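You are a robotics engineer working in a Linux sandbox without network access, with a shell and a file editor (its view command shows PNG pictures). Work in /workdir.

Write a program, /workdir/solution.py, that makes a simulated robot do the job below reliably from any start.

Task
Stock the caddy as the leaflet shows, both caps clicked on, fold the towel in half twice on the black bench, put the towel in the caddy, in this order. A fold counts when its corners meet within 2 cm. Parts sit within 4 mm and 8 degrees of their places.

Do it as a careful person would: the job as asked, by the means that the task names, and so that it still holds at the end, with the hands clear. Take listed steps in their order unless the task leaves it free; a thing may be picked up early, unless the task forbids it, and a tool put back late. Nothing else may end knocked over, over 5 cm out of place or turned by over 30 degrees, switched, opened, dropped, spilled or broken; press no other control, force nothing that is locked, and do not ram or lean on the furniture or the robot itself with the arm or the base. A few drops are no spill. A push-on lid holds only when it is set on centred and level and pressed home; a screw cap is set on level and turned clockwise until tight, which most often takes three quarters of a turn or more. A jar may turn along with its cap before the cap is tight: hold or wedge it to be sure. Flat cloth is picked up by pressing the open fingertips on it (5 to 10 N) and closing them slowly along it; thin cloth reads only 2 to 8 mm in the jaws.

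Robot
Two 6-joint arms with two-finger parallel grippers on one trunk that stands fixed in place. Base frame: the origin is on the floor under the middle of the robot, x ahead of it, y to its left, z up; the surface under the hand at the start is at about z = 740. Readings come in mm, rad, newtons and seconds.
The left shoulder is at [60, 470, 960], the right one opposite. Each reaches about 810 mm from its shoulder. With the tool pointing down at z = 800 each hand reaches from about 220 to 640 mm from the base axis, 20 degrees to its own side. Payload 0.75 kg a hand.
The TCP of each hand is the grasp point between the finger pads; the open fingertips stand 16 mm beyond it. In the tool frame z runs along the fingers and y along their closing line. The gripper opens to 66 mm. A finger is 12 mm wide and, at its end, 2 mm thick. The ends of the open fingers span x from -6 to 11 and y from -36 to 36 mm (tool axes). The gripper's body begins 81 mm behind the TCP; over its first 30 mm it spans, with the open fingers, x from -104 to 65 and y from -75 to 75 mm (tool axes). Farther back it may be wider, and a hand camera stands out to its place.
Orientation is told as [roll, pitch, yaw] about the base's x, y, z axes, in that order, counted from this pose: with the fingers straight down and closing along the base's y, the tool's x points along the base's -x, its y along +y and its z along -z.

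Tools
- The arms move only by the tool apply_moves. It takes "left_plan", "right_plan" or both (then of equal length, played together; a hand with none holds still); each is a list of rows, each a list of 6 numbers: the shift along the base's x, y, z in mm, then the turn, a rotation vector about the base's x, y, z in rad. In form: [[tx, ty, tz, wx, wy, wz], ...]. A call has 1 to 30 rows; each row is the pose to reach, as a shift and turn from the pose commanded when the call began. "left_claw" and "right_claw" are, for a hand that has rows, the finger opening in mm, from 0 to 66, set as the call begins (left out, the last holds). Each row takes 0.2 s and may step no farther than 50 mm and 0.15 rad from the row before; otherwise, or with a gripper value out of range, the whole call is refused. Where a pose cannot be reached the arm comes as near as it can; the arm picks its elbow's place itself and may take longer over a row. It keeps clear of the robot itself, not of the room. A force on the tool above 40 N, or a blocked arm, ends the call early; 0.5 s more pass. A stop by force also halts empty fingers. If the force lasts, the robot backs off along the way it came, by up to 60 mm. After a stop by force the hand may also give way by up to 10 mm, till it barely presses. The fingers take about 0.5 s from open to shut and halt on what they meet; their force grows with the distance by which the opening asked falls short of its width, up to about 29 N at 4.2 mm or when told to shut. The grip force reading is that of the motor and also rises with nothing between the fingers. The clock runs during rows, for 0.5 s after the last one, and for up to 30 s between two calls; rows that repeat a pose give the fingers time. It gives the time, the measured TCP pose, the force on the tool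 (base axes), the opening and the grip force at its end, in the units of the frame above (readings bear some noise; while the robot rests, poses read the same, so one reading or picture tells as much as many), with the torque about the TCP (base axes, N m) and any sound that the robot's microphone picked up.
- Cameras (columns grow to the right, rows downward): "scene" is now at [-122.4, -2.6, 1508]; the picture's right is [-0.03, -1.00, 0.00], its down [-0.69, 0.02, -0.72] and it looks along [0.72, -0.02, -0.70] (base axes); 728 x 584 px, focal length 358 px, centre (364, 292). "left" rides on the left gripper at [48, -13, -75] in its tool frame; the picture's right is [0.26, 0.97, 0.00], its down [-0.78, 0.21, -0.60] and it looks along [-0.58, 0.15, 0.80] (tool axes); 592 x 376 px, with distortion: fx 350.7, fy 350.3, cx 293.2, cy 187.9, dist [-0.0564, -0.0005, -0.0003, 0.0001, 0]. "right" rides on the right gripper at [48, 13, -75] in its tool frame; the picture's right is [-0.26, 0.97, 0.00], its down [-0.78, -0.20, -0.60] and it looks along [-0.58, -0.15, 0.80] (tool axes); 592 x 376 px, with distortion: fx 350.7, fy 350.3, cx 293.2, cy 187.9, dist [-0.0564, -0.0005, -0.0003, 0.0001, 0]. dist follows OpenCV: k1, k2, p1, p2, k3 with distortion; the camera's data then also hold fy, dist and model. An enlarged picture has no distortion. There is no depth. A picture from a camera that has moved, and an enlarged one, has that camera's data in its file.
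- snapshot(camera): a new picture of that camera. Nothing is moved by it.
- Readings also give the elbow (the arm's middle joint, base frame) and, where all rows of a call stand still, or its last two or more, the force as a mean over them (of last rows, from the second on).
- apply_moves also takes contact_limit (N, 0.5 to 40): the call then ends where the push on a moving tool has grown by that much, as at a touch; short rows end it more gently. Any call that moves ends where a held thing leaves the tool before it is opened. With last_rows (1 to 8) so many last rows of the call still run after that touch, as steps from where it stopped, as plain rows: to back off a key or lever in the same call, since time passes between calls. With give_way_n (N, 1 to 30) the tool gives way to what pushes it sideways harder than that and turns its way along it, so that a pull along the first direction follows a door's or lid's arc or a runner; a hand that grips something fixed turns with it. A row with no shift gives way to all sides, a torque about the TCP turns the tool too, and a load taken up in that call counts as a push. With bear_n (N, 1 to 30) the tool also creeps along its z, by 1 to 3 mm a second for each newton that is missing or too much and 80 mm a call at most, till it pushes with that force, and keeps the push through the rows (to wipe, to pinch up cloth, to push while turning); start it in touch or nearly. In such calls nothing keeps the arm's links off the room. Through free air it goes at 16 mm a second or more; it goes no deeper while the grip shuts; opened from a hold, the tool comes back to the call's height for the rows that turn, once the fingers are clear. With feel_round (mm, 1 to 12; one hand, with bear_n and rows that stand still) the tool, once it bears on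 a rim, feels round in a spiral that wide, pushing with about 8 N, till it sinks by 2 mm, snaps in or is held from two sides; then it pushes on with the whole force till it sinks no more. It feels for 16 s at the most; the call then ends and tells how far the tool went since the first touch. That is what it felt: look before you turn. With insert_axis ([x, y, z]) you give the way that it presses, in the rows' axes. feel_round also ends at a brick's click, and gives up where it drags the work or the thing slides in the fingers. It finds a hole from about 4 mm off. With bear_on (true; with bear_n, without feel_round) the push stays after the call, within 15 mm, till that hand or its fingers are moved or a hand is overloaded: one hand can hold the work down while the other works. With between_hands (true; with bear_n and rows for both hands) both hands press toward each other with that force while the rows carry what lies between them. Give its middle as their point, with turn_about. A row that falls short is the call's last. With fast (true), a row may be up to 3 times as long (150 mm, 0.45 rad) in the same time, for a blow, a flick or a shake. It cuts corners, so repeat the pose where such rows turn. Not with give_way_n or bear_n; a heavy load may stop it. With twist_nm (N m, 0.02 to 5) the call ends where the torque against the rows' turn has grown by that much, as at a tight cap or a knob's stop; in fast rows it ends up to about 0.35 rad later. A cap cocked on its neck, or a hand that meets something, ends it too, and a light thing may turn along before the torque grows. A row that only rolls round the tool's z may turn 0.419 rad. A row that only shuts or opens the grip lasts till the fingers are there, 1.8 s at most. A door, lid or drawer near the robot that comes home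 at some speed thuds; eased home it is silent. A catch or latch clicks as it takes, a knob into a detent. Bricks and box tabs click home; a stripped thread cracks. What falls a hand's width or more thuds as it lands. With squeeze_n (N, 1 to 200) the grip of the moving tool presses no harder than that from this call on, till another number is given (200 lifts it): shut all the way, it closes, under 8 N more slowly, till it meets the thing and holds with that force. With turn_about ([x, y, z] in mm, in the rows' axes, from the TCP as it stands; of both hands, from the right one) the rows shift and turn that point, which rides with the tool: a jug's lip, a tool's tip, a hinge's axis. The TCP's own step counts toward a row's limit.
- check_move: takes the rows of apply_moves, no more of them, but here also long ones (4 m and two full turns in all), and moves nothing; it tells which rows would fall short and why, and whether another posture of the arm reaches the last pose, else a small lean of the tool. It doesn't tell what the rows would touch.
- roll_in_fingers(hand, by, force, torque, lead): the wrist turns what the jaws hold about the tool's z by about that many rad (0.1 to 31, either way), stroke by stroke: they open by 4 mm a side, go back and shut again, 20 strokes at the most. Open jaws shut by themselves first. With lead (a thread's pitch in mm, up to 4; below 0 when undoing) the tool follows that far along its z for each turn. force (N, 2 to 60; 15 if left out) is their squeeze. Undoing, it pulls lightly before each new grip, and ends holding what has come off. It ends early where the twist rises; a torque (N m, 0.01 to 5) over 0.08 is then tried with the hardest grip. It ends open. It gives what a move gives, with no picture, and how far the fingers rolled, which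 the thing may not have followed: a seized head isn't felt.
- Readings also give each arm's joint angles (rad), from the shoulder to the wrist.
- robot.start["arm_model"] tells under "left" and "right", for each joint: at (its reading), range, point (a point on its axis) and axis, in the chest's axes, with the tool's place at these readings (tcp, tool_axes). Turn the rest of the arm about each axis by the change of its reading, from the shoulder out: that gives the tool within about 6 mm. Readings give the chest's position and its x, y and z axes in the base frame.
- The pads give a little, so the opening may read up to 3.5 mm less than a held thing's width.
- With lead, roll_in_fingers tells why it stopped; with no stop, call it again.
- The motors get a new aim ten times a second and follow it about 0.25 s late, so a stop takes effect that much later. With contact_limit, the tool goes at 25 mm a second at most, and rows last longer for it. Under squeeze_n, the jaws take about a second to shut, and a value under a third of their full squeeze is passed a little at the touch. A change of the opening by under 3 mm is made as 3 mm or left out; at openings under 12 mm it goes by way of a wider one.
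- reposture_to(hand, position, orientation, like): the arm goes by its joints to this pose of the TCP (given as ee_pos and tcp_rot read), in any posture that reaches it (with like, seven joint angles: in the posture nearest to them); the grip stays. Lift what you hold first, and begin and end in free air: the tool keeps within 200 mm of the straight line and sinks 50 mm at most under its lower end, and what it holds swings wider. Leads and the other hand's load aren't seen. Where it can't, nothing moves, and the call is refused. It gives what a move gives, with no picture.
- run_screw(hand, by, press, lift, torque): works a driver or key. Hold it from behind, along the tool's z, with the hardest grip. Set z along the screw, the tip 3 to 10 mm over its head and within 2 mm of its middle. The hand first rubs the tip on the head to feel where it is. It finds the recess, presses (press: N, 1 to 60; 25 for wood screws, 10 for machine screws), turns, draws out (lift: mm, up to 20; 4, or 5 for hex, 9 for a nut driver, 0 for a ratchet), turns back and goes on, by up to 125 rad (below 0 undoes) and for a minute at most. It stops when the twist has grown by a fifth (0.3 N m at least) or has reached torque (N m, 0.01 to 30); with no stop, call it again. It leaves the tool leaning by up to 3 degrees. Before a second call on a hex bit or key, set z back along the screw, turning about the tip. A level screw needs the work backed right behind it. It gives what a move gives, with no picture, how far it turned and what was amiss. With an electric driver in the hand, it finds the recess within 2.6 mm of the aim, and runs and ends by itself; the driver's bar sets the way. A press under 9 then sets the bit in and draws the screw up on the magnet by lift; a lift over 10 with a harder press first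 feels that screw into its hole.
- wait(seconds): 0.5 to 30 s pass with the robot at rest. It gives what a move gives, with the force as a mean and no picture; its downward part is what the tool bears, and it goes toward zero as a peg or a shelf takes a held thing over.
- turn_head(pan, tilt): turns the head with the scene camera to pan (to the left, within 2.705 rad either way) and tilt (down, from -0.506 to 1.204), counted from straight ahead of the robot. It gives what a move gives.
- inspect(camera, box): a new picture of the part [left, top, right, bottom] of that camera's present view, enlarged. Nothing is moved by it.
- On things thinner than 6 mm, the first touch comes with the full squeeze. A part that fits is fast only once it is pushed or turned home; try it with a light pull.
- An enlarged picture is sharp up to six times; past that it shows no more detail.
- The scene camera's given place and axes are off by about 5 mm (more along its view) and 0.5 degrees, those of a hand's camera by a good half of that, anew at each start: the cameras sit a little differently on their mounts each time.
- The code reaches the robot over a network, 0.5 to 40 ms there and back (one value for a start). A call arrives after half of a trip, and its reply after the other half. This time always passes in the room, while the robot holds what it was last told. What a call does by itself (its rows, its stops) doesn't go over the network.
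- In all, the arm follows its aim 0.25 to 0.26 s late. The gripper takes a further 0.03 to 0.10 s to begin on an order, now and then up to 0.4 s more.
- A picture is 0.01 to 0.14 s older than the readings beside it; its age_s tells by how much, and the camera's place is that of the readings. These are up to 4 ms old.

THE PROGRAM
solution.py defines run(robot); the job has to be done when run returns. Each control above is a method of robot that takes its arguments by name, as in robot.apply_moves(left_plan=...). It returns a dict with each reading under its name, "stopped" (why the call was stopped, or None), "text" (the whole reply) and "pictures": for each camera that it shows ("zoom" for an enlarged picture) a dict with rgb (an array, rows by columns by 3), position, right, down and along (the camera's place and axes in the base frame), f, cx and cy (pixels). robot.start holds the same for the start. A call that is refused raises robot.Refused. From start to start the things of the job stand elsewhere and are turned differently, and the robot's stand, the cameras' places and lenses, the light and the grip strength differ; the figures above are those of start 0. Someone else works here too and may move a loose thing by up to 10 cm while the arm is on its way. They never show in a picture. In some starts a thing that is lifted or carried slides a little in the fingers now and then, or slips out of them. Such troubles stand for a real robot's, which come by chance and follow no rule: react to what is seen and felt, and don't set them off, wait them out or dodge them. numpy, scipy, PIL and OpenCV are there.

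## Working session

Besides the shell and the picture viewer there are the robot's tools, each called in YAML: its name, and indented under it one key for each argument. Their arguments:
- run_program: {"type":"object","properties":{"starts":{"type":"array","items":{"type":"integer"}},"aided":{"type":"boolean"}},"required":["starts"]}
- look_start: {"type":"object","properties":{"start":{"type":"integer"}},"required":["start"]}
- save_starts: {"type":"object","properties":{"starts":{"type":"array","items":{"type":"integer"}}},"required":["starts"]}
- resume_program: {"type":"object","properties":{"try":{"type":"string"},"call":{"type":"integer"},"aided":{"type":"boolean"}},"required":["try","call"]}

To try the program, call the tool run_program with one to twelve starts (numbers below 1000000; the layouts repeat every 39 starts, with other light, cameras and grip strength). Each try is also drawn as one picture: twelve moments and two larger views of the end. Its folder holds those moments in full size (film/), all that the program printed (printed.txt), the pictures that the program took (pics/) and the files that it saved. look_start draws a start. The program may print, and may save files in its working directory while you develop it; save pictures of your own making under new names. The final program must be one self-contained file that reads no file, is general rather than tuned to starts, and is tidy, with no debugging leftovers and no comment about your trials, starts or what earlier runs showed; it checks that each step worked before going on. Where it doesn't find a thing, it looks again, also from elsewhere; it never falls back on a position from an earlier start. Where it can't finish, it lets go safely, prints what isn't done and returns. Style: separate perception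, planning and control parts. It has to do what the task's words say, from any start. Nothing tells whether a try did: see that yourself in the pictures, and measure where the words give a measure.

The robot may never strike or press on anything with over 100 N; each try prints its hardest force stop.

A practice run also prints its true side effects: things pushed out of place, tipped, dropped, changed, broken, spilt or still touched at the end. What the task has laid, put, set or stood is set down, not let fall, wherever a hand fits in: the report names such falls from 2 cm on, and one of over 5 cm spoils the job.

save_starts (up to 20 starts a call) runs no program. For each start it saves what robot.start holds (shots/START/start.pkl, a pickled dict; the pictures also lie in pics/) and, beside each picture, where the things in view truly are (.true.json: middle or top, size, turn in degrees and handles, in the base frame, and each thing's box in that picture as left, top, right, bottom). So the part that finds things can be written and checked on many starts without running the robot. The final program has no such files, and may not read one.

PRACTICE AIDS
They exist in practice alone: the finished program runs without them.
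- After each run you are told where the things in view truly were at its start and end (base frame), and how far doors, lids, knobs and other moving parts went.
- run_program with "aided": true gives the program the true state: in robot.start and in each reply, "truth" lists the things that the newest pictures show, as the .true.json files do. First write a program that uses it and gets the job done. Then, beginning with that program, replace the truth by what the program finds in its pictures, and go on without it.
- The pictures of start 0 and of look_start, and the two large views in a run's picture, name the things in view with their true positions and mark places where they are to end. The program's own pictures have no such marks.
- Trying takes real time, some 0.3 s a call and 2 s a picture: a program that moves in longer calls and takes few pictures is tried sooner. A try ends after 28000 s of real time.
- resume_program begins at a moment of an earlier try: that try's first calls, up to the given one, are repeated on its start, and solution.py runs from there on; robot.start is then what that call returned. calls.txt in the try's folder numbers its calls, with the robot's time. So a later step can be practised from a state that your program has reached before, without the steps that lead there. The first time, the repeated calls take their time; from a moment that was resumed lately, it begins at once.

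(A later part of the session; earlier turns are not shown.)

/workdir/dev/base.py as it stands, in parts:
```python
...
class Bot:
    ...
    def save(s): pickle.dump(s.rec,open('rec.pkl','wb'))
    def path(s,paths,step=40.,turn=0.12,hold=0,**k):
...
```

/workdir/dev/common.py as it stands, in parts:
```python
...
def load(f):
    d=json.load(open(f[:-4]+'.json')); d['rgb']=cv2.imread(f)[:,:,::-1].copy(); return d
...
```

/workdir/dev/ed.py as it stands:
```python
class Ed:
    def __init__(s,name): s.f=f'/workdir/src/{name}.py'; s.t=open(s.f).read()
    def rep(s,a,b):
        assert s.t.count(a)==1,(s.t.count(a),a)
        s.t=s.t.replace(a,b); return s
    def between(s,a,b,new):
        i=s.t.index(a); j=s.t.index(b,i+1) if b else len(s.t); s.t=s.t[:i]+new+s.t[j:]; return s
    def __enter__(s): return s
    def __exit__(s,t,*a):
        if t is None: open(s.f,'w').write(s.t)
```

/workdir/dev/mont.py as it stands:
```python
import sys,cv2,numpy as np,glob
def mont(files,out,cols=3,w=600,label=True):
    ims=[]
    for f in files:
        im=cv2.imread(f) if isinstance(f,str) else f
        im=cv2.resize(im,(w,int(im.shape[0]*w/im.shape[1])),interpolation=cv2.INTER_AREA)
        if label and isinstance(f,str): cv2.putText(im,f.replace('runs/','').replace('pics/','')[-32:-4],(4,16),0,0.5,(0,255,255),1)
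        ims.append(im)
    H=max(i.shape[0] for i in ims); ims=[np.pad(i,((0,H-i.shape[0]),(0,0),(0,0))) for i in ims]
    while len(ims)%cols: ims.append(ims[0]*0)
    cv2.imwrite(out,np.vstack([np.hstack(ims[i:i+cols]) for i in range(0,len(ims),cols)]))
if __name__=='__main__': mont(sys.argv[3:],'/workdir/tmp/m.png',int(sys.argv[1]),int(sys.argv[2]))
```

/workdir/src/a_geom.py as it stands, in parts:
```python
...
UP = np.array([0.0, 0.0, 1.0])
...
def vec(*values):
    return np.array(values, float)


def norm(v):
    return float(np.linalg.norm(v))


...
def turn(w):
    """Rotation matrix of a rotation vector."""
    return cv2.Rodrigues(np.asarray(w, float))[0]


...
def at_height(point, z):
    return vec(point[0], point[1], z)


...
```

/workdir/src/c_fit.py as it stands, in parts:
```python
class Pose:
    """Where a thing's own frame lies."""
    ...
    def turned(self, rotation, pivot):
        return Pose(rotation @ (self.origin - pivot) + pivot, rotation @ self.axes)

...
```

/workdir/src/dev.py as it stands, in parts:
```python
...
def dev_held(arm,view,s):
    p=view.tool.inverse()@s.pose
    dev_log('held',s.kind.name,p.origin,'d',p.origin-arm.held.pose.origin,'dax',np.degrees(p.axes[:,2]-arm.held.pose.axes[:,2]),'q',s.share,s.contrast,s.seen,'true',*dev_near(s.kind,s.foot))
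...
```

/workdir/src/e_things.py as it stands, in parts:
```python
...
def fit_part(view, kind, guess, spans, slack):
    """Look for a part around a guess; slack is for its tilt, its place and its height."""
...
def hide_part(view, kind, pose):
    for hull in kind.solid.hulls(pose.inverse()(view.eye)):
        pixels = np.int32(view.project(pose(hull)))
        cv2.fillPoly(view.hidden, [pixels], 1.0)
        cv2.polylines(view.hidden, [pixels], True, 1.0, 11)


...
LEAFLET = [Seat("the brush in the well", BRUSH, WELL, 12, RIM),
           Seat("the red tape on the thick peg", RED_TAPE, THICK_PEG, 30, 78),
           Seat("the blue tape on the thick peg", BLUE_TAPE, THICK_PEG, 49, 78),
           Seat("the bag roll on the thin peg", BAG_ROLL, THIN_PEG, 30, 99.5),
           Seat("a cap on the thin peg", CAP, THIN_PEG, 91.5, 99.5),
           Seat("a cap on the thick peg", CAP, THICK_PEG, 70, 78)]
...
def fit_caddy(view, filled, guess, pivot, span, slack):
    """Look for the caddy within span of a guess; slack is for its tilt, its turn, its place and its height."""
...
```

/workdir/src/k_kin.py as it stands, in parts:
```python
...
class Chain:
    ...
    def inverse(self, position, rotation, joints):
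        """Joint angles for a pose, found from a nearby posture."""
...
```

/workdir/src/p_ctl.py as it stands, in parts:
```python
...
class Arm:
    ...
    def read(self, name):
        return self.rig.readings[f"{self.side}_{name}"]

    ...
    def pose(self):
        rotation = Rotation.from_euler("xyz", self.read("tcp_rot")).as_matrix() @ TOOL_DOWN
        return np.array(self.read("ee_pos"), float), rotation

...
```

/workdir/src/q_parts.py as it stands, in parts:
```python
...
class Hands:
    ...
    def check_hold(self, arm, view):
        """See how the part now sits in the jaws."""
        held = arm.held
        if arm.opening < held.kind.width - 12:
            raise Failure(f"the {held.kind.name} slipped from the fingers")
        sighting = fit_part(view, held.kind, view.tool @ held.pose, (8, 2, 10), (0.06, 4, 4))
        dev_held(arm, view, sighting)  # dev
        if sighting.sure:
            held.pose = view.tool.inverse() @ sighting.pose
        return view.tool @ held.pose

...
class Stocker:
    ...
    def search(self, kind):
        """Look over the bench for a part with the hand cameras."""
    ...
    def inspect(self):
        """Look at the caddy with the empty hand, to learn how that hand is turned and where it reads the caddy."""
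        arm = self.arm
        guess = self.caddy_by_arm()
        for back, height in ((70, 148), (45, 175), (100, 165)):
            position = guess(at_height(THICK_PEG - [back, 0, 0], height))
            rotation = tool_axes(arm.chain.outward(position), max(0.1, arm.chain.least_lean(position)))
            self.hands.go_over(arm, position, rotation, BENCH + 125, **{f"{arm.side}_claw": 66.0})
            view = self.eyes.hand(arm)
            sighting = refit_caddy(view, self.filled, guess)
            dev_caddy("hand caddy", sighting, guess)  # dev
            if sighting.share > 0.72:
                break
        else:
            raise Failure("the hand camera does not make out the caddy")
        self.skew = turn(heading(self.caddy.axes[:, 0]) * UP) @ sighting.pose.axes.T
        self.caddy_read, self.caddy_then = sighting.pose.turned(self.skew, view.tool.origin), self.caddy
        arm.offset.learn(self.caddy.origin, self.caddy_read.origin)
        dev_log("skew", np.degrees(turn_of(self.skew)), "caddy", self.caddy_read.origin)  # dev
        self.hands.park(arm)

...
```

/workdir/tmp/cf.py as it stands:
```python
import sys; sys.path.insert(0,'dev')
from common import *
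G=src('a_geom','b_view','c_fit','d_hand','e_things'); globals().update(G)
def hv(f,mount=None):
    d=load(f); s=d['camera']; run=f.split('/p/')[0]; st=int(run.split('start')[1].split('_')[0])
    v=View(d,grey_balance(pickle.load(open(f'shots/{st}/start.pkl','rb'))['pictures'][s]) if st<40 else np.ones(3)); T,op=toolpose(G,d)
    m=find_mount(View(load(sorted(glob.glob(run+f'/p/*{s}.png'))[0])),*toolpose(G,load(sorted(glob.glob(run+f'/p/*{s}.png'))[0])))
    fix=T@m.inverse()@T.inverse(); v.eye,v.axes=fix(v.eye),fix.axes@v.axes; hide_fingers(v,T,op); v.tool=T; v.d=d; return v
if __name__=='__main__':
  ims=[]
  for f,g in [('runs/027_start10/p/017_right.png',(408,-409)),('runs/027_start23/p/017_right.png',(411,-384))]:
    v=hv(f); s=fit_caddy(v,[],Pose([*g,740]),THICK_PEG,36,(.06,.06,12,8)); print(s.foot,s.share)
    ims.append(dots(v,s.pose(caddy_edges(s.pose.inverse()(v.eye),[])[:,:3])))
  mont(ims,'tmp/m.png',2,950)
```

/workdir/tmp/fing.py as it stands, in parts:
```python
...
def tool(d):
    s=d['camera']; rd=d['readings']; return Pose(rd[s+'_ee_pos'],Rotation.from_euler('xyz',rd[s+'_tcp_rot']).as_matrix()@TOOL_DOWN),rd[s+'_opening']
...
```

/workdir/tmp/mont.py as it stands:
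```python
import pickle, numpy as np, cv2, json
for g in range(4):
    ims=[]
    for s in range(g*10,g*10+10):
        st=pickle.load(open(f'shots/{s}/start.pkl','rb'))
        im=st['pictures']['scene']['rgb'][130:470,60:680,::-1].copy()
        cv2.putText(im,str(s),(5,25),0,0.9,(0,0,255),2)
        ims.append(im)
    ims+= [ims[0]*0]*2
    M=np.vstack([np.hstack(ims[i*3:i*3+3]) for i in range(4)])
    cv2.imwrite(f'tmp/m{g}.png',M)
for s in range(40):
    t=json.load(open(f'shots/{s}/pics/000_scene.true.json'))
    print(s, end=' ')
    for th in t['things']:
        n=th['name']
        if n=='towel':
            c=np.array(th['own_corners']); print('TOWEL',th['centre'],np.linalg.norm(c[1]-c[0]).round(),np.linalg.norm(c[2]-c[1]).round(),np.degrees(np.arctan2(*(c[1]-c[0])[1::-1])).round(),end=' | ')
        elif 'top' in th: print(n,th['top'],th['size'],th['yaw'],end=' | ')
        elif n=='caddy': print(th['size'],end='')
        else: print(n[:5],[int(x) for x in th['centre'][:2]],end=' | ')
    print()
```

View /workdir/tmp/m.png

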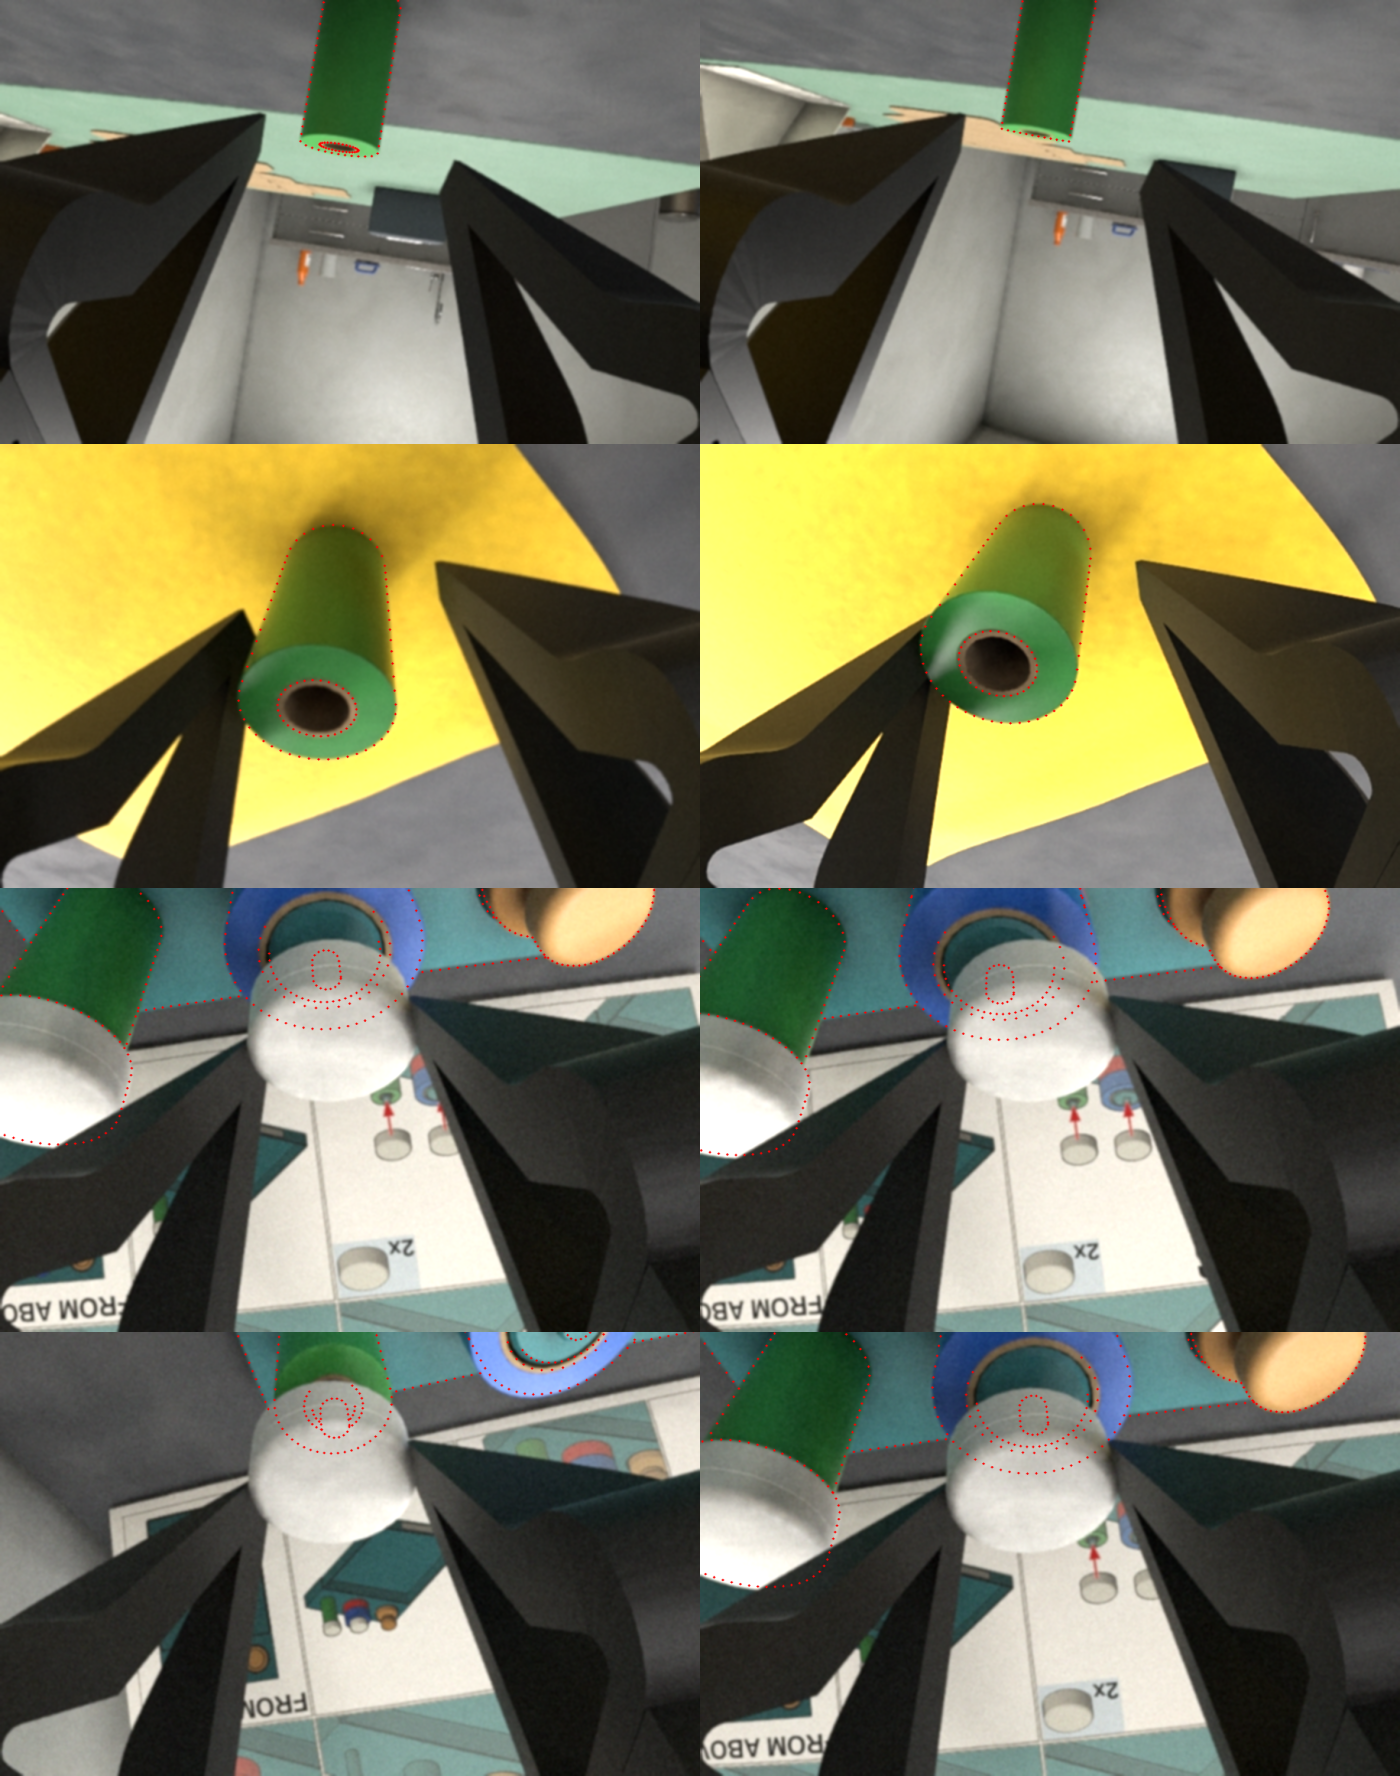

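```bash
cd /workdir; cat > tmp/a6.py <<'E'
import sys; sys.path.insert(0,'/workdir/tmp')
from cf import *
import ast
def L(s): return np.array(ast.literal_eval(re.search(r'\[[^\]]*\]',s).group(0)))
rows=[]
for run in sorted(glob.glob('runs/037_*')):
    lines=open(run+'/log.txt').read().split('\n'); nf=0; last=0; skew=None; cnt=0
    for i,l in enumerate(lines):
        if l.startswith(' # '): last=int(l.split()[1])
        if l.startswith('skew'): skew=turn(np.radians(L(l)))
        if l.startswith('seated'):
            m=L(l); q=l.split(']')[1].split()
            if float(q[1])*min(1,float(q[2]))>.2 and norm(m[:2])<6 and abs(m[2])<6: nf=min(nf+1,5)
        if l.startswith('above') and lines[i+2].startswith('true miss'):
            cnt+=1
            if cnt>18: break
            f=f'{run}/p/{last+1:03d}_right.png'
            if not glob.glob(f): continue
            v=hv(f); T=v.tool; v.eye=skew@(v.eye-T.origin)+T.origin; v.axes=skew@v.axes; v.tool=Pose(T.origin,skew@T.axes)
            seat=LEAFLET[nf]; k=seat.kind
            c=fit_part(v,k,Pose(v.tool(L(lines[i-1]))),(8,2,10),(.06,4,4)); hide_part(v,k,c.pose)
            g=Pose(L(l)-L(l.split(' d ')[1]),turn(np.radians(float(l.split('yaw ')[1].split()[0]))*UP))
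            s=fit_caddy(v,LEAFLET[:nf],g,at_height(seat.foot,seat.top),8,(.004,.02,4,1.5))
            t=L(lines[i+2]); rows.append((nf,s.share,s.seen,*(s.pose.inverse()(c.foot)-seat.foot-t),*(L(lines[i+1])-t)))
R=np.array(rows); np.save('tmp/R.npy',R)
for k in range(6):
    r=R[R[:,0]==k]; print(k,len(r),'share',np.percentile(r[:,1],[0,10,50]),'seen',r[:,2].min(),'new',r[:,3:6].mean(0),r[:,3:6].std(0),np.abs(r[:,3:6]).max(0),'old',r[:,6:9].mean(0),r[:,6:9].std(0))
print(R[(np.linalg.norm(R[:,3:5],axis=1)>2.8)|(R[:,1]<.5)])
E
python3 tmp/a6.py
```

```text
0 25 share [0.67 0.7  0.77] seen 62.0 new [ 0.81  0.35 -0.13] [1.12 0.52 0.57] [1.96 1.58 1.57] old [ 0.43  0.44 -0.35] [1.33 0.64 0.89]
1 24 share [0.61 0.69 0.79] seen 141.0 new [-1.02  0.23  0.7 ] [0.93 0.96 0.93] [2.63 1.99 2.26] old [-1.29  0.03  0.09] [0.55 0.96 0.92]
2 25 share [0.65 0.7  0.75] seen 160.0 new [-1.03  0.44  0.92] [0.71 0.8  0.7 ] [1.98 2.05 2.37] old [-0.72 -0.34 -0.47] [1.13 0.83 1.34]
3 16 share [0.4  0.63 0.79] seen 80.0 new [-3.2   0.97  0.15] [2.44 1.64 1.01] [11.95  6.87  2.7 ] old [-2.09  0.72  0.64] [0.76 0.76 1.12]
4 22 share [0.55 0.6  0.72] seen 93.0 new [-1.11  0.23  0.05] [0.81 0.86 0.66] [2.53 1.66 2.25] old [-0.58  0.83  0.38] [0.77 0.87 0.62]
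5 25 share [0.6  0.62 0.68] seen 158.0 new [ 0.46  0.43 -1.11] [2.79 0.95 3.72] [ 8.59  3.32 12.  ] old [-0.1  -2.32 -1.87] [0.88 3.55 1.4 ]
[[  3.     0.79 173.    -3.36   0.47   1.27  -2.5    0.8    1.6 ]
 [  3.     0.8  163.    -2.99  -0.42   0.58  -2.2    0.     1.1 ]
 [  3.     0.72 176.    -4.51   0.71   0.74  -3.9    0.    -0.3 ]
 [  3.     0.73 171.    -4.95   0.16   1.44  -3.7    0.     1.3 ]
 [  3.     0.65 185.    -2.22   2.06  -0.66  -1.3    2.5    0.1 ]
 [  4.     0.65 160.    -2.5    1.41  -0.37  -1.88   2.76  -1.55]
 [  1.     0.82 160.    -2.41   1.49   0.89  -0.5   -0.2   -1.  ]
 [  3.     0.4   80.   -11.95   6.87  -2.7   -1.5    0.6   -2.6 ]
 [  5.     0.62 164.     5.17   1.96  -8.56   0.01  -9.44  -2.71]
 [  5.     0.65 170.     8.59   1.78 -12.     0.93   0.57  -3.08]
 [  5.     0.61 177.     8.41   3.32 -11.94   0.37  -4.75  -2.92]]
```

```bash
cd /workdir; grep -n -B3 -A1 "true miss .* 26$" runs/037_start6/log.txt | grep -E "held|#" | cut -c1-170 | head; n=$(grep -B4 -m1 "true miss .* 26$" runs/037_start6/log.txt | grep '#' | tail -1 | awk '{print $2+1}'); echo $n;  grep -B6 "0.49 " runs/037_start6/log.txt | grep -E "^above|#" | tail -3 | cut -c1-150; python3 dev/mont.py 2 700 runs/037_start6/p/${n}_right.png $(ls runs/037_start6/p/*_right.png | awk -F/ '{split($NF,a,"_"); if (a[1]>205 && a[1]<232) print}')
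```

```text
930-held cap [4.4, -1.6, 26.2] d [-1.7, -1.73, 5.5] dax [-1.84, 0.64, 0.67] q 0.51 0.24 49 true [673.0, -382.0, 827.0] 26
934- # 622 961.7 apply R [672.6, -379.1, 846.0] F [11.9, -0.1, -1.1] op 36.5  
939-held cap [4.7, 0.6, 23.2] d [-1.43, 0.42, 2.54] dax [-0.75, 0.36, 0.27] q 0.52 0.24 46 true [673.0, -372.0, 827.0] 26
943- # 627 965.0 apply R [672.1, -386.8, 845.9] F [11.6, 2.1, -1.9] op 36.5  
948-held cap [4.9, -1.3, 22.0] d [-1.26, -1.48, 1.39] dax [-0.78, 0.11, 0.27] q 0.57 0.23 47 true [672.0, -385.0, 827.0] 26
952- # 632 968.2 apply R [671.1, -386.5, 844.1] F [15.6, 0.7, -1.6] op 36.5  
955-held cap [6.2, -0.3, 23.3] d [0.08, -0.43, 2.67] dax [-1.56, -1.22, 0.56] q 0.47 0.24 47 true [672.0, -382.0, 828.0] 26
959- # 635 970.0 apply R [674.8, -384.7, 840.1] F [-14.4, -1.2, 1.4] op 36.5  

 # 215 239.3 apply R [674.9, -453.3, 895.2] F [0.3, -0.4, -2.9] op 30.9  
 # 216 240.1 apply R [675.3, -453.5, 897.6] F [-1.1, -0.3, -4.6] op 30.9  
above [522.6, -382.8, 742.4] yaw -0.4 tilt 0.0 q 0.49 0.21 43 d [10.81, -6.1, -0.26] true [510.0, -375.0, 744.0] -90.0[ WARN:0@0.006] global loadsave.cpp:275 findDecoder imread_('runs/037_start6/p/_right.png'): can't open/read file: check file path/integrity
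Traceback (most recent call last):
  File "/workdir/dev/mont.py", line 12, in <module>
    if __name__=='__main__': mont(sys.argv[3:],'/workdir/tmp/m.png',int(sys.argv[1]),int(sys.argv[2]))
                             ~~~~^^^^^^^^^^^^^^^^^^^^^^^^^^^^^^^^^^^^^^^^^^^^^^^^^^^^^^^^^^^^^^^^^^^^^
  File "/workdir/dev/mont.py", line 6, in mont
    im=cv2.resize(im,(w,int(im.shape[0]*w/im.shape[1])),interpolation=cv2.INTER_AREA)
                            ^^^^^^^^
AttributeError: 'NoneType' object has no attribute 'shape'
```

```bash
cd /workdir; cd runs/037_start6/p; python3 ../../../dev/mont.py 2 600 217_right.png 623_right.png $(ls *_right.png | awk -F_ '$1>208 && $1<217') $(ls *_right.png | awk -F_ '$1>614 && $1<621'|tail -1) && echo ok
```

```text
[ WARN:0@0.013] global loadsave.cpp:275 findDecoder imread_('623_right.png'): can't open/read file: check file path/integrity
Traceback (most recent call last):
  File "/workdir/runs/037_start6/p/../../../dev/mont.py", line 12, in <module>
    if __name__=='__main__': mont(sys.argv[3:],'/workdir/tmp/m.png',int(sys.argv[1]),int(sys.argv[2]))
                             ~~~~^^^^^^^^^^^^^^^^^^^^^^^^^^^^^^^^^^^^^^^^^^^^^^^^^^^^^^^^^^^^^^^^^^^^^
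  File "/workdir/runs/037_start6/p/../../../dev/mont.py", line 6, in mont
    im=cv2.resize(im,(w,int(im.shape[0]*w/im.shape[1])),interpolation=cv2.INTER_AREA)
                            ^^^^^^^^
AttributeError: 'NoneType' object has no attribute 'shape'
```

```bash
cd /workdir/runs/037_start6/p; F=$(ls *_right.png | awk -F_ '($1>208 && $1<=217) || ($1>606 && $1<645)'); echo $F; python3 ../../../dev/mont.py 3 500 $F && echo ok
```

```text
210_right.png 217_right.png 611_right.png 621_right.png 626_right.png 631_right.png 634_right.png 638_right.png
ok
```

View /workdir/tmp/m.png

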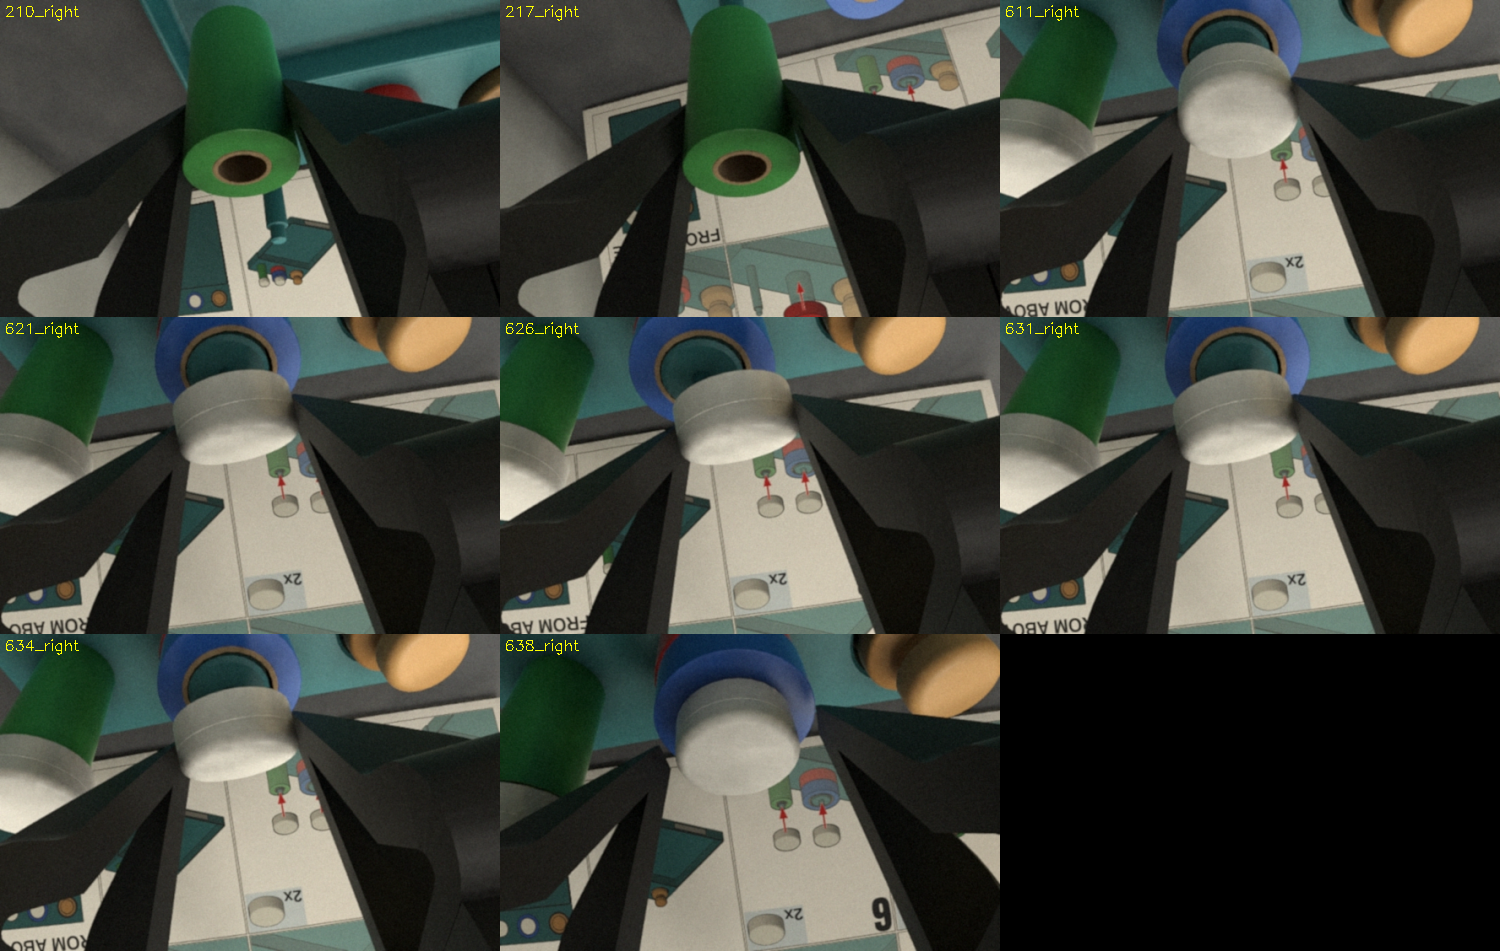

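```bash
cd /workdir; cat > tmp/e.py <<'E'
import sys; sys.path.insert(0,'dev')
from ed import Ed
with Ed('q_parts') as e:
    e.rep('''        sighting = fit_part(view, held.kind, view.tool @ held.pose, (8, 2, 10), (0.06, 4, 4))
        dev_held(arm, view, sighting)  # dev
        if sighting.sure:
            held.pose = view.tool.inverse() @ sighting.pose
''','''        for pivot in (0.0, 0.3, -0.3, 0.6, -0.6):
            guess = view.tool @ held.pose.turned(turn([0, pivot, 0]), vec(2, 0, 9))
            sighting = fit_part(view, held.kind, guess, (8, 2, 10), (0.06, 4, 4))
            dev_held(arm, view, sighting)  # dev
            if sighting.sure:
                held.pose = view.tool.inverse() @ sighting.pose
                break
''')
    e.rep('''            if sighting.share > 0.72:
                caddy = sighting.pose
            miss''','''            if sighting.share > 0.53:
                caddy = sighting.pose
            miss''')
E
python3 tmp/e.py; awk '/^ # 15[5-9]/{f=1} f{print} /^ # 185/{exit}' runs/037_start12/log.txt | grep -vE "^(settled|check)" | cut -c1-210
```

```text
 # 156 168.0 apply L [455.6, -37.5, 792.8] F [8.0, -10.7, -4.5] op 65.9  
 # 157 174.1 apply L [338.9, 496.9, 1031.9] F [-0.1, -1.4, -4.4] op 65.9  
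scene caddy [458.8, -363.7, 740.1] yaw 0.7 tilt 0.2 q 0.86 0.99 473 true [460.0, -375.0, 744.0] -90.0
survey blue tape [466.3, -39.3, 746.0] 0.6 cap [611.8, 354.2, 740.0] 0.83 cap [553.5, 259.5, 740.0] 0.8 bag roll [691.4, 213.6, 740.0] 0.54
scene blue tape [465.7, -39.0, 746.0] d [-0.64, 0.26, -0.0] q 0.99 0.83 96 tilt 0.3 ERR [-3.33, 7.95, 0.48] 0
grasp right blue tape [465.7, -39.0, 746.0] yaw 0.8 lean 0.12 shift 0.0
 # 161 179.7 apply R [463.6, -51.8, 835.8] F [-11.4, -11.1, 0.8] op 65.9 {'right_claw': 66.0} 
below blue tape [472.2, -48.3, 745.6] d [2.12, -3.01, 1.83] q 0.98 0.78 96 tilt 2.7 ERR [3.23, -1.28, 0.13] 0
 # 163 181.2 apply R [473.4, -46.3, 791.5] F [-0.2, -1.2, 2.2] op 65.9  
 # 164 181.9 apply R [471.1, -49.5, 786.8] F [12.5, 13.8, -3.6] op 65.9  
below blue tape [469.9, -46.3, 744.4] d [-2.3, 2.01, -1.19] q 0.98 0.77 96 tilt 3.1 ERR [0.93, 0.73, -1.06] 0
 # 166 183.2 apply R [470.5, -47.5, 767.3] F [-10.7, -11.3, 3.0] op 65.9  
 # 167 183.9 apply R [471.2, -47.1, 767.8] F [3.1, 3.6, -0.1] op 65.9  
sight blue tape [469.0, -45.4, 744.4] d [-0.92, 0.9, 0.01] q 0.99 0.73 94 tilt 2.9 ERR [0.01, 1.63, -1.05] 0
miss [-1.56, 2.39, -0.69]
 # 169 185.5 apply R [471.3, -47.6, 767.3] F [-2.7, -2.1, -0.1] op 51.6 {'right_claw': 0.0, 'squeeze_n': 200} 
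carry at 49.9
 # 170 188.1 apply R [509.6, -221.6, 813.8] F [5.1, 2.4, -0.6] op 0.0  ['stopped in row 8 (right hand): the held thing left the tool; the commanded pose is now the measured one']
RES FAIL 170 a move was cut short (stopped in row 8 (right hand): the held thing le
PICF 171
 # 172 191.3 apply R [345.6, -476.5, 1038.2] F [7.9, 0.9, 1.5] op 0.0  
 # 173 192.1 repos R [339.6, -480.3, 1029.9] F [4.0, 0.8, 2.0] op 0.0 {'hand': 'right'} 
scene caddy [458.8, -363.8, 740.1] yaw 0.8 tilt 0.2 q 0.85 0.99 473 true [460.0, -375.0, 744.0] -90.0
survey blue tape [487.4, -145.3, 746.0] 0.58 cap [611.8, 354.2, 740.0] 0.83 cap [553.5, 259.5, 740.0] 0.8 bag roll [691.2, 213.6, 740.0] 0.56
scene blue tape [487.3, -145.3, 746.0] d [-0.11, -0.05, -0.0] q 0.99 0.83 96 tilt 0.2 ERR [-2.75, 8.69, 0.48] 0
grasp right blue tape [487.3, -145.3, 746.0] yaw 0.63 lean 0.12 shift 0.0
 # 177 197.7 apply R [485.4, -158.3, 836.7] F [-9.6, -6.3, 1.7] op 65.9 {'right_claw': 66.0} 
below blue tape [491.6, -156.2, 746.2] d [1.04, -2.67, 0.82] q 0.98 0.84 89 tilt 2.3 ERR [1.56, -2.24, 0.71] 0
 # 179 199.2 apply R [490.6, -156.0, 790.6] F [1.3, 0.8, 3.7] op 65.9  
below blue tape [490.0, -153.6, 744.9] d [-1.57, 2.62, -1.3] q 0.99 0.78 96 tilt 2.8 ERR [-0.0, 0.37, -0.59] 0
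 # 181 200.4 apply R [490.4, -154.9, 767.9] F [-8.6, -7.3, 3.3] op 65.9  
 # 182 201.2 apply R [489.8, -154.6, 767.0] F [-2.3, -3.2, -0.1] op 65.9  
sight blue tape [489.3, -152.5, 744.5] d [-0.74, 1.08, -0.38] q 0.98 0.69 96 tilt 2.9 ERR [-0.75, 1.46, -0.97] 0
miss [0.19, 2.59, 0.19]
 # 184 202.7 apply R [490.0, -154.3, 767.2] F [0.4, -0.5, -0.7] op 51.6 {'right_claw': 0.0, 'squeeze_n': 200} 
carry at 49.9
 # 185 205.5 apply R [536.3, -380.0, 811.1] F [4.0, 1.9, -4.2] op 51.6  
```

```bash
cd /workdir; python3 - <<'E'
import glob,json,numpy as np
prev=None
for f in sorted(glob.glob('runs/037_start12/p/*.json')):
    T=[t for t in (json.load(open(f))['truth'] or []) if t['name']=='towel']
    if T:
        C=np.array(T[0]['own_corners'])
        if prev is None or np.abs(C-prev).max()>5: print(f,C.round().tolist()); prev=C
E
cd runs/037_start12/p; python3 ../../../dev/mont.py 2 750 158_zoom.png 171_zoom.png 174_zoom.png $(ls *_zoom.png | tail -2|head -1) && echo ok
```

```text
runs/037_start12/p/005_zoom.json [[376.0, 168.0, 743.0], [398.0, -233.0, 743.0], [695.0, -226.0, 743.0], [673.0, 175.0, 743.0]]
runs/037_start12/p/383_left.json [[376.0, 163.0, 743.0], [426.0, -124.0, 743.0], [689.0, -227.0, 743.0], [673.0, 175.0, 743.0]]
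ok
```

```bash
cd /workdir; awk '/^ # 36[0-9]/{f=1} f{print} /^ # 392/{exit}' runs/037_start12/log.txt | grep -vE "^(settled|check)" | cut -c1-330; ls runs/037_start12/p | awk -F_ '$1>=360 && $1<=395' | grep png | tr '\n' ' '
```

```text
 # 360 375.4 apply L [546.3, 261.9, 778.8] F [-8.2, 2.7, 3.8] op 52.7  
 # 361 376.3 apply L [547.7, 261.1, 779.8] F [8.7, -5.8, -4.6] op 52.7  
 # 362 377.1 apply L [546.7, 261.4, 782.1] F [8.0, -4.6, -5.0] op 52.7  
below cap [553.7, 250.5, 739.8] d [-0.2, -1.49, 0.31] q 1.0 0.99 64 tilt 1.6 ERR [-5.3, -2.49, -0.17] 0
 # 364 378.4 apply L [554.1, 255.1, 761.1] F [-8.1, 3.5, 2.8] op 52.7  
 # 365 379.2 apply L [555.2, 254.5, 761.7] F [2.5, -0.4, -3.0] op 52.7  
 # 366 379.9 apply L [555.4, 254.3, 761.9] F [-3.5, 0.7, 0.4] op 52.7  
sight cap [554.1, 250.1, 739.7] d [0.39, -0.41, -0.17] q 0.95 0.98 64 tilt 1.4 ERR [-4.91, -2.89, -0.33] 0
miss [-3.17, -3.39, 1.15]
 # 368 380.8 apply L [555.7, 254.2, 762.1] F [6.8, -3.1, -4.1] op 52.7  
 # 369 381.5 apply L [554.7, 254.6, 761.6] F [6.9, -4.6, -5.1] op 52.7  
 # 370 382.2 apply L [554.4, 255.2, 761.5] F [-1.9, 2.2, -0.2] op 52.7  
sight cap [553.8, 250.1, 739.7] d [-0.3, 0.01, 0.02] q 0.98 0.98 61 tilt 1.7 ERR [-5.22, -2.88, -0.32] 0
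miss [-2.47, -4.27, 1.57]
 # 372 383.1 apply L [555.0, 254.7, 761.8] F [5.4, -4.3, -2.7] op 52.7  
 # 373 383.8 apply L [555.0, 254.7, 761.8] F [7.3, -4.2, -4.2] op 52.7  
 # 374 384.6 apply L [555.6, 254.1, 762.3] F [2.5, -1.2, 0.1] op 52.7  
sight cap [554.0, 250.0, 739.9] d [0.17, -0.08, 0.26] q 0.97 0.98 64 tilt 1.4 ERR [-5.04, -2.96, -0.06] 0
miss [-3.5, -3.25, 1.02]
 # 376 386.1 apply L [555.4, 254.6, 762.2] F [-1.9, 2.1, 1.8] op 36.7 {'left_claw': 0.0, 'squeeze_n': 200} 
relay [455.5, -56.1, 746.0] lean 0.44
carry at 24.0
 # 377 389.4 apply L [464.6, -48.2, 780.4] F [-9.5, 13.0, 2.8] op 36.7  
held cap [9.34, -0.4, 19.6] d [0.29, -0.24, -0.59] dax [-0.62, -1.73, 0.27] q 1.0 1.0 47 true [470.0, -47.0, 759.0] 1
 # 379 390.6 apply L [465.7, -50.0, 782.3] F [-3.8, 6.9, 0.6] op 36.7  
 # 380 392.0 apply L [460.8, -52.9, 766.1] F [-3.8, 4.2, 4.3] op 36.7  
 # 381 392.7 apply L [455.8, -56.6, 764.8] F [-7.1, 8.3, 5.6] op 36.7  
drop from [[461.0, -55.0, 743.0], 1] [-1.8, -3.01, -1.63, -1.3, -0.58]
 # 382 393.6 apply L [455.5, -54.2, 758.1] F [-6.4, 8.7, 2.9] op 52.4 {'left_claw': 53.0} 
let go cap [456.0, -55.5, 739.8] d [-0.07, 0.74, -3.29] q 0.98 0.99 64 tilt 2.0 ERR [-5.03, -1.46, -0.2] 0
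 # 384 394.9 apply L [452.9, -51.0, 778.7] F [10.4, -14.7, -5.0] op 52.7  
 # 385 401.5 apply L [339.2, 494.9, 1027.0] F [-0.9, -0.8, -4.5] op 52.7  
scene caddy [458.1, -364.0, 740.1] yaw 0.3 tilt 0.3 q 0.9 1.0 366 true [459.0, -375.0, 744.0] -90.0
survey cap [459.4, -46.4, 740.0] 0.92
scene cap [459.0, -46.7, 740.0] d [-0.42, -0.29, -0.01] q 1.0 0.95 64 tilt 0.3 ERR [-1.99, 7.31, -0.01] 0
grasp right cap [459.0, -46.7, 740.0] yaw 1.59 lean 0.08 shift 0.0
 # 389 417.0 apply R [463.4, -57.7, 828.4] F [-11.0, -12.3, 0.7] op 52.7 {'right_claw': 53} 
below cap [464.8, -55.8, 738.5] d [1.89, -2.7, 0.5] q 0.98 0.86 54 tilt 0.5 ERR [3.82, -1.77, -1.51] 0
 # 391 418.6 apply R [463.9, -55.2, 779.1] F [2.2, 1.7, 3.0] op 52.7  
below cap [462.9, -53.6, 738.4] d [-1.94, 2.14, -0.1] q 0.96 0.95 53 tilt 0.9 ERR [1.88, 0.37, -1.61] 0
 # 393 420.0 apply R [462.4, -52.9, 758.8] F [-5.5, -6.6, 4.7] op 52.7  
 # 394 420.8 apply R [462.3, -52.7, 759.3] F [-8.1, -8.4, 1.9] op 52.7  
sight cap [459.5, -51.4, 738.1] d [-3.34, 2.21, -0.25] q 1.0 0.93 60 tilt 2.2 ERR [0.53, 1.59, -1.86] 0
miss [-2.79, 2.56, 0.7]
 # 396 421.6 apply R [461.1, -50.8, 759.5] F [13.3, 12.3, -3.6] op 52.7  
 # 397 422.3 apply R [460.8, -50.9, 759.6] F [1.3, -0.3, -0.6] op 52.7  
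sight cap [458.0, -50.0, 738.3] d [-1.58, 1.45, 0.18] q 1.0 0.92 60 tilt 2.3 ERR [0.95, 2.04, -1.68] 0
miss [-2.87, 2.22, 0.58]
 # 399 423.1 apply R [460.0, -49.8, 759.4] F [12.3, 11.2, -4.4] op 52.7  
 # 400 423.9 apply R [457.4, -47.6, 759.9] F [12.2, 11.8, -4.7] op 52.7  
 # 401 424.6 apply R [456.5, -48.2, 759.6] F [2.7, 3.1, -0.6] op 52.7  
sight cap [453.4, -47.3, 738.3] d [-4.53, 2.61, -0.03] q 0.97 0.93 64 tilt 2.0 ERR [1.42, 1.65, -1.71] 0
miss [-3.11, 2.13, 0.55]
 # 403 426.1 apply R [456.3, -48.1, 759.7] F [2.7, 3.4, 0.0] op 36.5 {'right_claw': 0.0, 'squeeze_n': 200} 
carry at 49.9
 # 404 429.7 apply R [537.9, -379.4, 810.2] F [-2.3, -0.1, -2.4] op 36.5  
held cap [0.7, 0.3, 22.7] d [-0.23, 0.29, 1.27] dax [-2.98, 0.21, 0.32] q 1.0 1.0 45 true [539.0, -380.0, 787.0] 4
track [458.0, -365.0, 740.1] yaw 0.5 tilt 0.1 q 0.84 0.92 367 true [459.0, -375.0, 744.0] -90.0
 # 407 431.9 apply R [619.6, -381.2, 857.2] F [-14.9, -2.1, -1.4] op 36.5  
 # 408 432.6 apply R [621.6, -381.7, 850.1] F [2.1, 0.5, 3.3] op 36.5  
 # 409 433.4 apply R [619.8, -381.3, 845.8] F [-15.0, -2.5, -0.3] op 36.5  
 # 410 434.1 apply R [620.7, -380.9, 846.4] F [0.9, 1.1, -3.4] op 36.5  
 # 411 434.8 apply R [623.8, -380.6, 852.5] F [14.3, 3.2, -2.7] op 36.5  
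held cap [1.2, 0.3, 22.7] d [0.49, -0.02, -0.02] dax [-0.67, -0.6, 0.09] q 0.93 0.65 45 true [626.0, -382.0, 829.0] 1
above [458.9, -373.6, 742.4] yaw 0.4 tilt 0.0 q 0.77 0.66 48 d [-2.14, 3.49, 0.57] true [459.0, -375.0, 744.0] -90.0
line up miss [4.48, -3.45, 17.44] tilt 0.57
true miss [4.6, -3.0, 19.0] 1
 # 413 435.7 apply R [619.4, -377.0, 849.9] F [15.6, 3.3, -2.1] op 36.5  
held cap [1.3, 0.2, 23.0] d [0.09, -0.03, 0.37] dax [-0.21, -0.2, 0.03] q 0.93 0.68 45 true [621.0, -378.0, 826.0] 1
above [465.1, -372.2, 741.8] yaw -0.2 tilt 0.0 q 0.52 0.57 48 d [6.22, -0.37, -0.65] true [459.0, -375.0, 744.0] -90.0
line up miss [0.13, -0.11, 14.46] tilt 0.27
true miss [-0.4, 1.0, 16.0] 1
 # 415 436.6 apply R [619.1, -375.9, 846.5] F [5.8, 0.2, 2.4] op 36.5  
 # 416 442.0 apply R [619.3, -377.0, 833.1] F [-1.6, -0.2, 3.1] op 36.5 {'bear_n': 16, 'insert_axis': [0.0, 0.0, -1.0], 'feel_round': 5} ['the right tool went since the first touch: [-0.3, -1.5, -7.4]', 'heard: snap', 'stopped in row 4 (right hand): it sank and bears again, or is held from two sides; the commanded pose is now th
 # 417 442.9 apply R [619.6, -376.8, 833.2] F [-0.5, -0.3, 0.0] op 53.5 {'right_claw': 53.0} 
let go cap [621.7, -376.9, 810.7] d [0.05, -0.23, 0.52] q 0.97 0.83 64 tilt 0.7 ERR [0.72, 2.08, 0.68] 0
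 # 419 444.2 apply R [623.4, -376.3, 862.6] F [-1.3, -0.2, -4.2] op 53.5  
 # 420 444.9 repos R [621.9, -376.6, 861.1] F [11.4, 1.6, 1.4] op 53.5 {'hand': 'right'} 
true miss [-0.4, 0.0, 0.0] 0
 # 421 448.1 apply R [340.8, -479.9, 1030.5] F [6.9, 1.5, 2.0] op 53.5  
scene caddy [458.3, -364.0, 740.1] yaw 0.4 tilt 0.2 q 0.78 0.93 366 true [459.0, -375.0, 744.0] -90.0
survey cap [257.5, 386.9, 740.0] 0.21
seated cap [0.66, -0.37, -0.98] 1.31 0.97 0.91
RES stocked 448 397 312
track [458.2, -364.0, 740.1] yaw 0.3 tilt 0.4 q 0.9 1.0 326 true [459.0, -375.0, 744.0] -90.0
towel [535.7, -22.7, 746.0] 397.5 310.5 0.81 corners [373.3, 168.3] [423.7, -119.3] [684.1, -214.1] [665.0, 180.4] true [[376.0, 163.0, 743.0], [422.0, -125.0, 743.0], [688.0, -227.0, 743.0], [673.0, 175.0, 743.0]]
 # 428 454.4 apply L [388.3, 136.5, 769.4] F [-2.1, 1.6, 2.3] op 39.7 R [436.8, -90.8, 774.2] F [-0.6, 1.1, 3.2] op 40.5 {'left_claw': 40.0, 'right_claw': 40.0} 
 # 429 456.6 apply L [388.6, 135.7, 769.1] F [5.8, -5.6, -3.7] op 39.7 R [440.0, -93.4, 773.0] F [3.8, 4.8, -1.3] op 40.5  
 # 430 458.8 apply L [388.6, 136.1, 773.0] F [6.9, -7.9, -4.3] op 39.7 R [437.9, -94.3, 772.2] F [2.7, 3.3, -4.0] op 40.5  
edge left [375.3, 129.9, 746.0] d 3.7
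edge right [441.4, -94.7, 746.0] d -2.06
RES sh -3.7 2.1
RES FAIL 432 the towel's edge is not where it should be
PICF 433
 # 434 463.8 apply L [338.9, 494.9, 1023.8] F [0.6, -0.3, -5.1] op 39.7  
 # 435 469.2 apply R [339.9, -480.6, 1029.0] F [-0.1, -0.2, -4.6] op 40.5  
track [458.2, -364.0, 740.2] yaw 0.4 tilt 0.5 q 0.87 1.0 327 true [459.0, -375.0, 744.0] -90.0
towel [535.9, -23.1, 746.0] 397.8 309.9 0.81 corners [373.3, 168.3] [423.7, -119.3] [684.2, -213.2] [665.0, 180.4] true [[376.0, 163.0, 743.0], [422.0, -125.0, 743.0], [688.0, -227.0, 743.0], [673.0, 175.0, 743.0]]
 # 439 474.7 apply L [388.2, 135.6, 769.1] F [-2.9, 3.1, 2.7] op 39.7 R [439.0, -91.7, 775.1] F [1.2, 1.9, 2.7] op 40.5 {'left_claw': 40.0, 'right_claw': 40.0} 
 # 440 476.9 apply L [388.5, 136.4, 769.0] F [6.3, -7.5, -4.4] op 39.7  
 # 441 479.1 apply L [389.5, 136.9, 773.4] F [6.4, -7.9, -4.6] op 39.7  
edge left [375.2, 129.9, 746.0] d 3.77
edge right [441.4, -94.6, 746.0] d -2.0
RES sh -3.8 2.0
RES FAIL 443 the towel's edge is not where it should be
PICF 444
 # 445 484.1 apply L [340.0, 494.3, 1024.8] F [0.5, -0.7, -4.8] op 39.7  
 # 446 489.7 apply R [339.6, -480.3, 1030.4] F [-0.3, 1.0, -5.3] op 40.5  
track [458.2, -364.0, 740.2] yaw 0.4 tilt 0.6 q 0.83 0.99 327 true [459.0, -375.0, 744.0] -90.0
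towel [535.9, -23.0, 746.0] 397.5 310.0 0.81 corners [373.3, 168.3] [423.7, -119.3] [684.1, -214.1] [665.0, 180.4] true [[376.0, 163.0, 743.0], [422.0, -125.0, 743.0], [688.0, -227.0, 743.0], [673.0, 175.0, 743.0]]
 # 450 495.3 apply L [391.2, 134.4, 771.3] F [1.1, -1.1, 3.2] op 39.7 R [437.6, -91.6, 773.8] F [-0.1, -1.2, 1.8] op 40.5 {'left_claw': 40.0, 'right_claw': 40.0} 
 # 451 497.5 apply L [387.8, 137.7, 767.1] F [7.5, -7.1, -4.0] op 39.7 R [438.1, -91.9, 773.5] F [3.9, 4.4, -1.1] op 40.5  
 # 452 499.7 apply L [387.5, 138.0, 771.2] F [2.0, -3.6, -4.9] op 39.7 R [439.5, -92.3, 775.1] F [4.4, 6.2, -3.6] op 40.5  
edge left [375.2, 129.9, 746.0] d 3.73
edge right [441.3, -94.6, 746.0] d -1.93
RES sh -3.7 1.9
RES FAIL 454 the towel's edge is not where it should be
PICF 455
 # 456 504.7 apply L [337.9, 494.7, 1024.8] F [-0.6, -1.2, -4.9] op 39.7  
 # 457 510.0 apply R [338.6, -478.4, 1029.4] F [-0.2, 0.1, -5.1] op 40.5  
track [458.1, -364.0, 740.2] yaw 0.3 tilt 0.6 q 0.85 0.99 327 true [459.0, -375.0, 744.0] -90.0
towel [535.7, -22.7, 746.0] 397.5 310.6 0.81 corners [373.3, 168.3] [423.7, -119.3] [684.1, -214.1] [665.0, 181.2] true [[376.0, 163.0, 743.0], [422.0, -125.0, 743.0], [688.0, -227.0, 743.0], [673.0, 175.0, 743.0]]
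 # 461 515.7 apply L [387.6, 137.9, 768.4] F [-3.5, 4.1, 3.3] op 39.7 R [437.8, -90.6, 773.6] F [1.9, 0.3, 2.7] op 40.5 {'left_claw': 40.0, 'right_claw': 40.0} 
 # 462 517.9 apply L [388.4, 137.0, 767.7] F [4.1, -4.6, -5.0] op 39.7 R [438.4, -93.7, 773.4] F [3.8, 4.9, -1.2] op 40.5  
 # 463 520.1 apply L [387.8, 137.5, 771.9] F [4.2, -5.0, -4.9] op 39.7 R [438.9, -93.4, 773.2] F [9.6, 9.1, -4.6] op 40.5  
edge left [375.2, 129.9, 746.0] d 3.78
edge right [441.3, -94.7, 746.0] d -1.89
RES sh -3.8 1.9
RES FAIL 465 the towel's edge is not where it should be
PICF 466
 # 467 525.1 apply L [339.5, 494.9, 1025.3] F [-0.1, -0.5, -5.9] op 39.7  
 # 468 530.6 apply R [339.3, -479.6, 1030.3] F [-0.2, 0.9, -5.1] op 40.5  
RES undone 3
363_left.png 367_left.png 371_left.png 375_left.png 378_left.png 383_left.png 386_zoom.png 387_zoom.png 388_zoom.png 390_right.png 392_right.png 395_right.png 
```

```bash
cd /workdir/runs/037_start12/p; python3 ../../../dev/mont.py 2 700 378_left.png 383_left.png 386_zoom.png 388_zoom.png 398_right.png 433_zoom.png && echo ok; grep -h "drop from" ../log.txt
```

```text
ok
drop from [[456.0, -12.0, 747.0], 1] []
drop from [[472.0, -49.0, 745.5], 3] [-1.8]
drop from [[469.0, -47.0, 749.5], 2] [-1.8, -3.01]
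drop from [[467.0, -62.0, 744.0], 1] [-1.8, -3.01, -1.63]
drop from [[471.0, -48.0, 752.0], 0] [-1.8, -3.01, -1.63, -1.3]
drop from [[461.0, -55.0, 743.0], 1] [-1.8, -3.01, -1.63, -1.3, -0.58]
```

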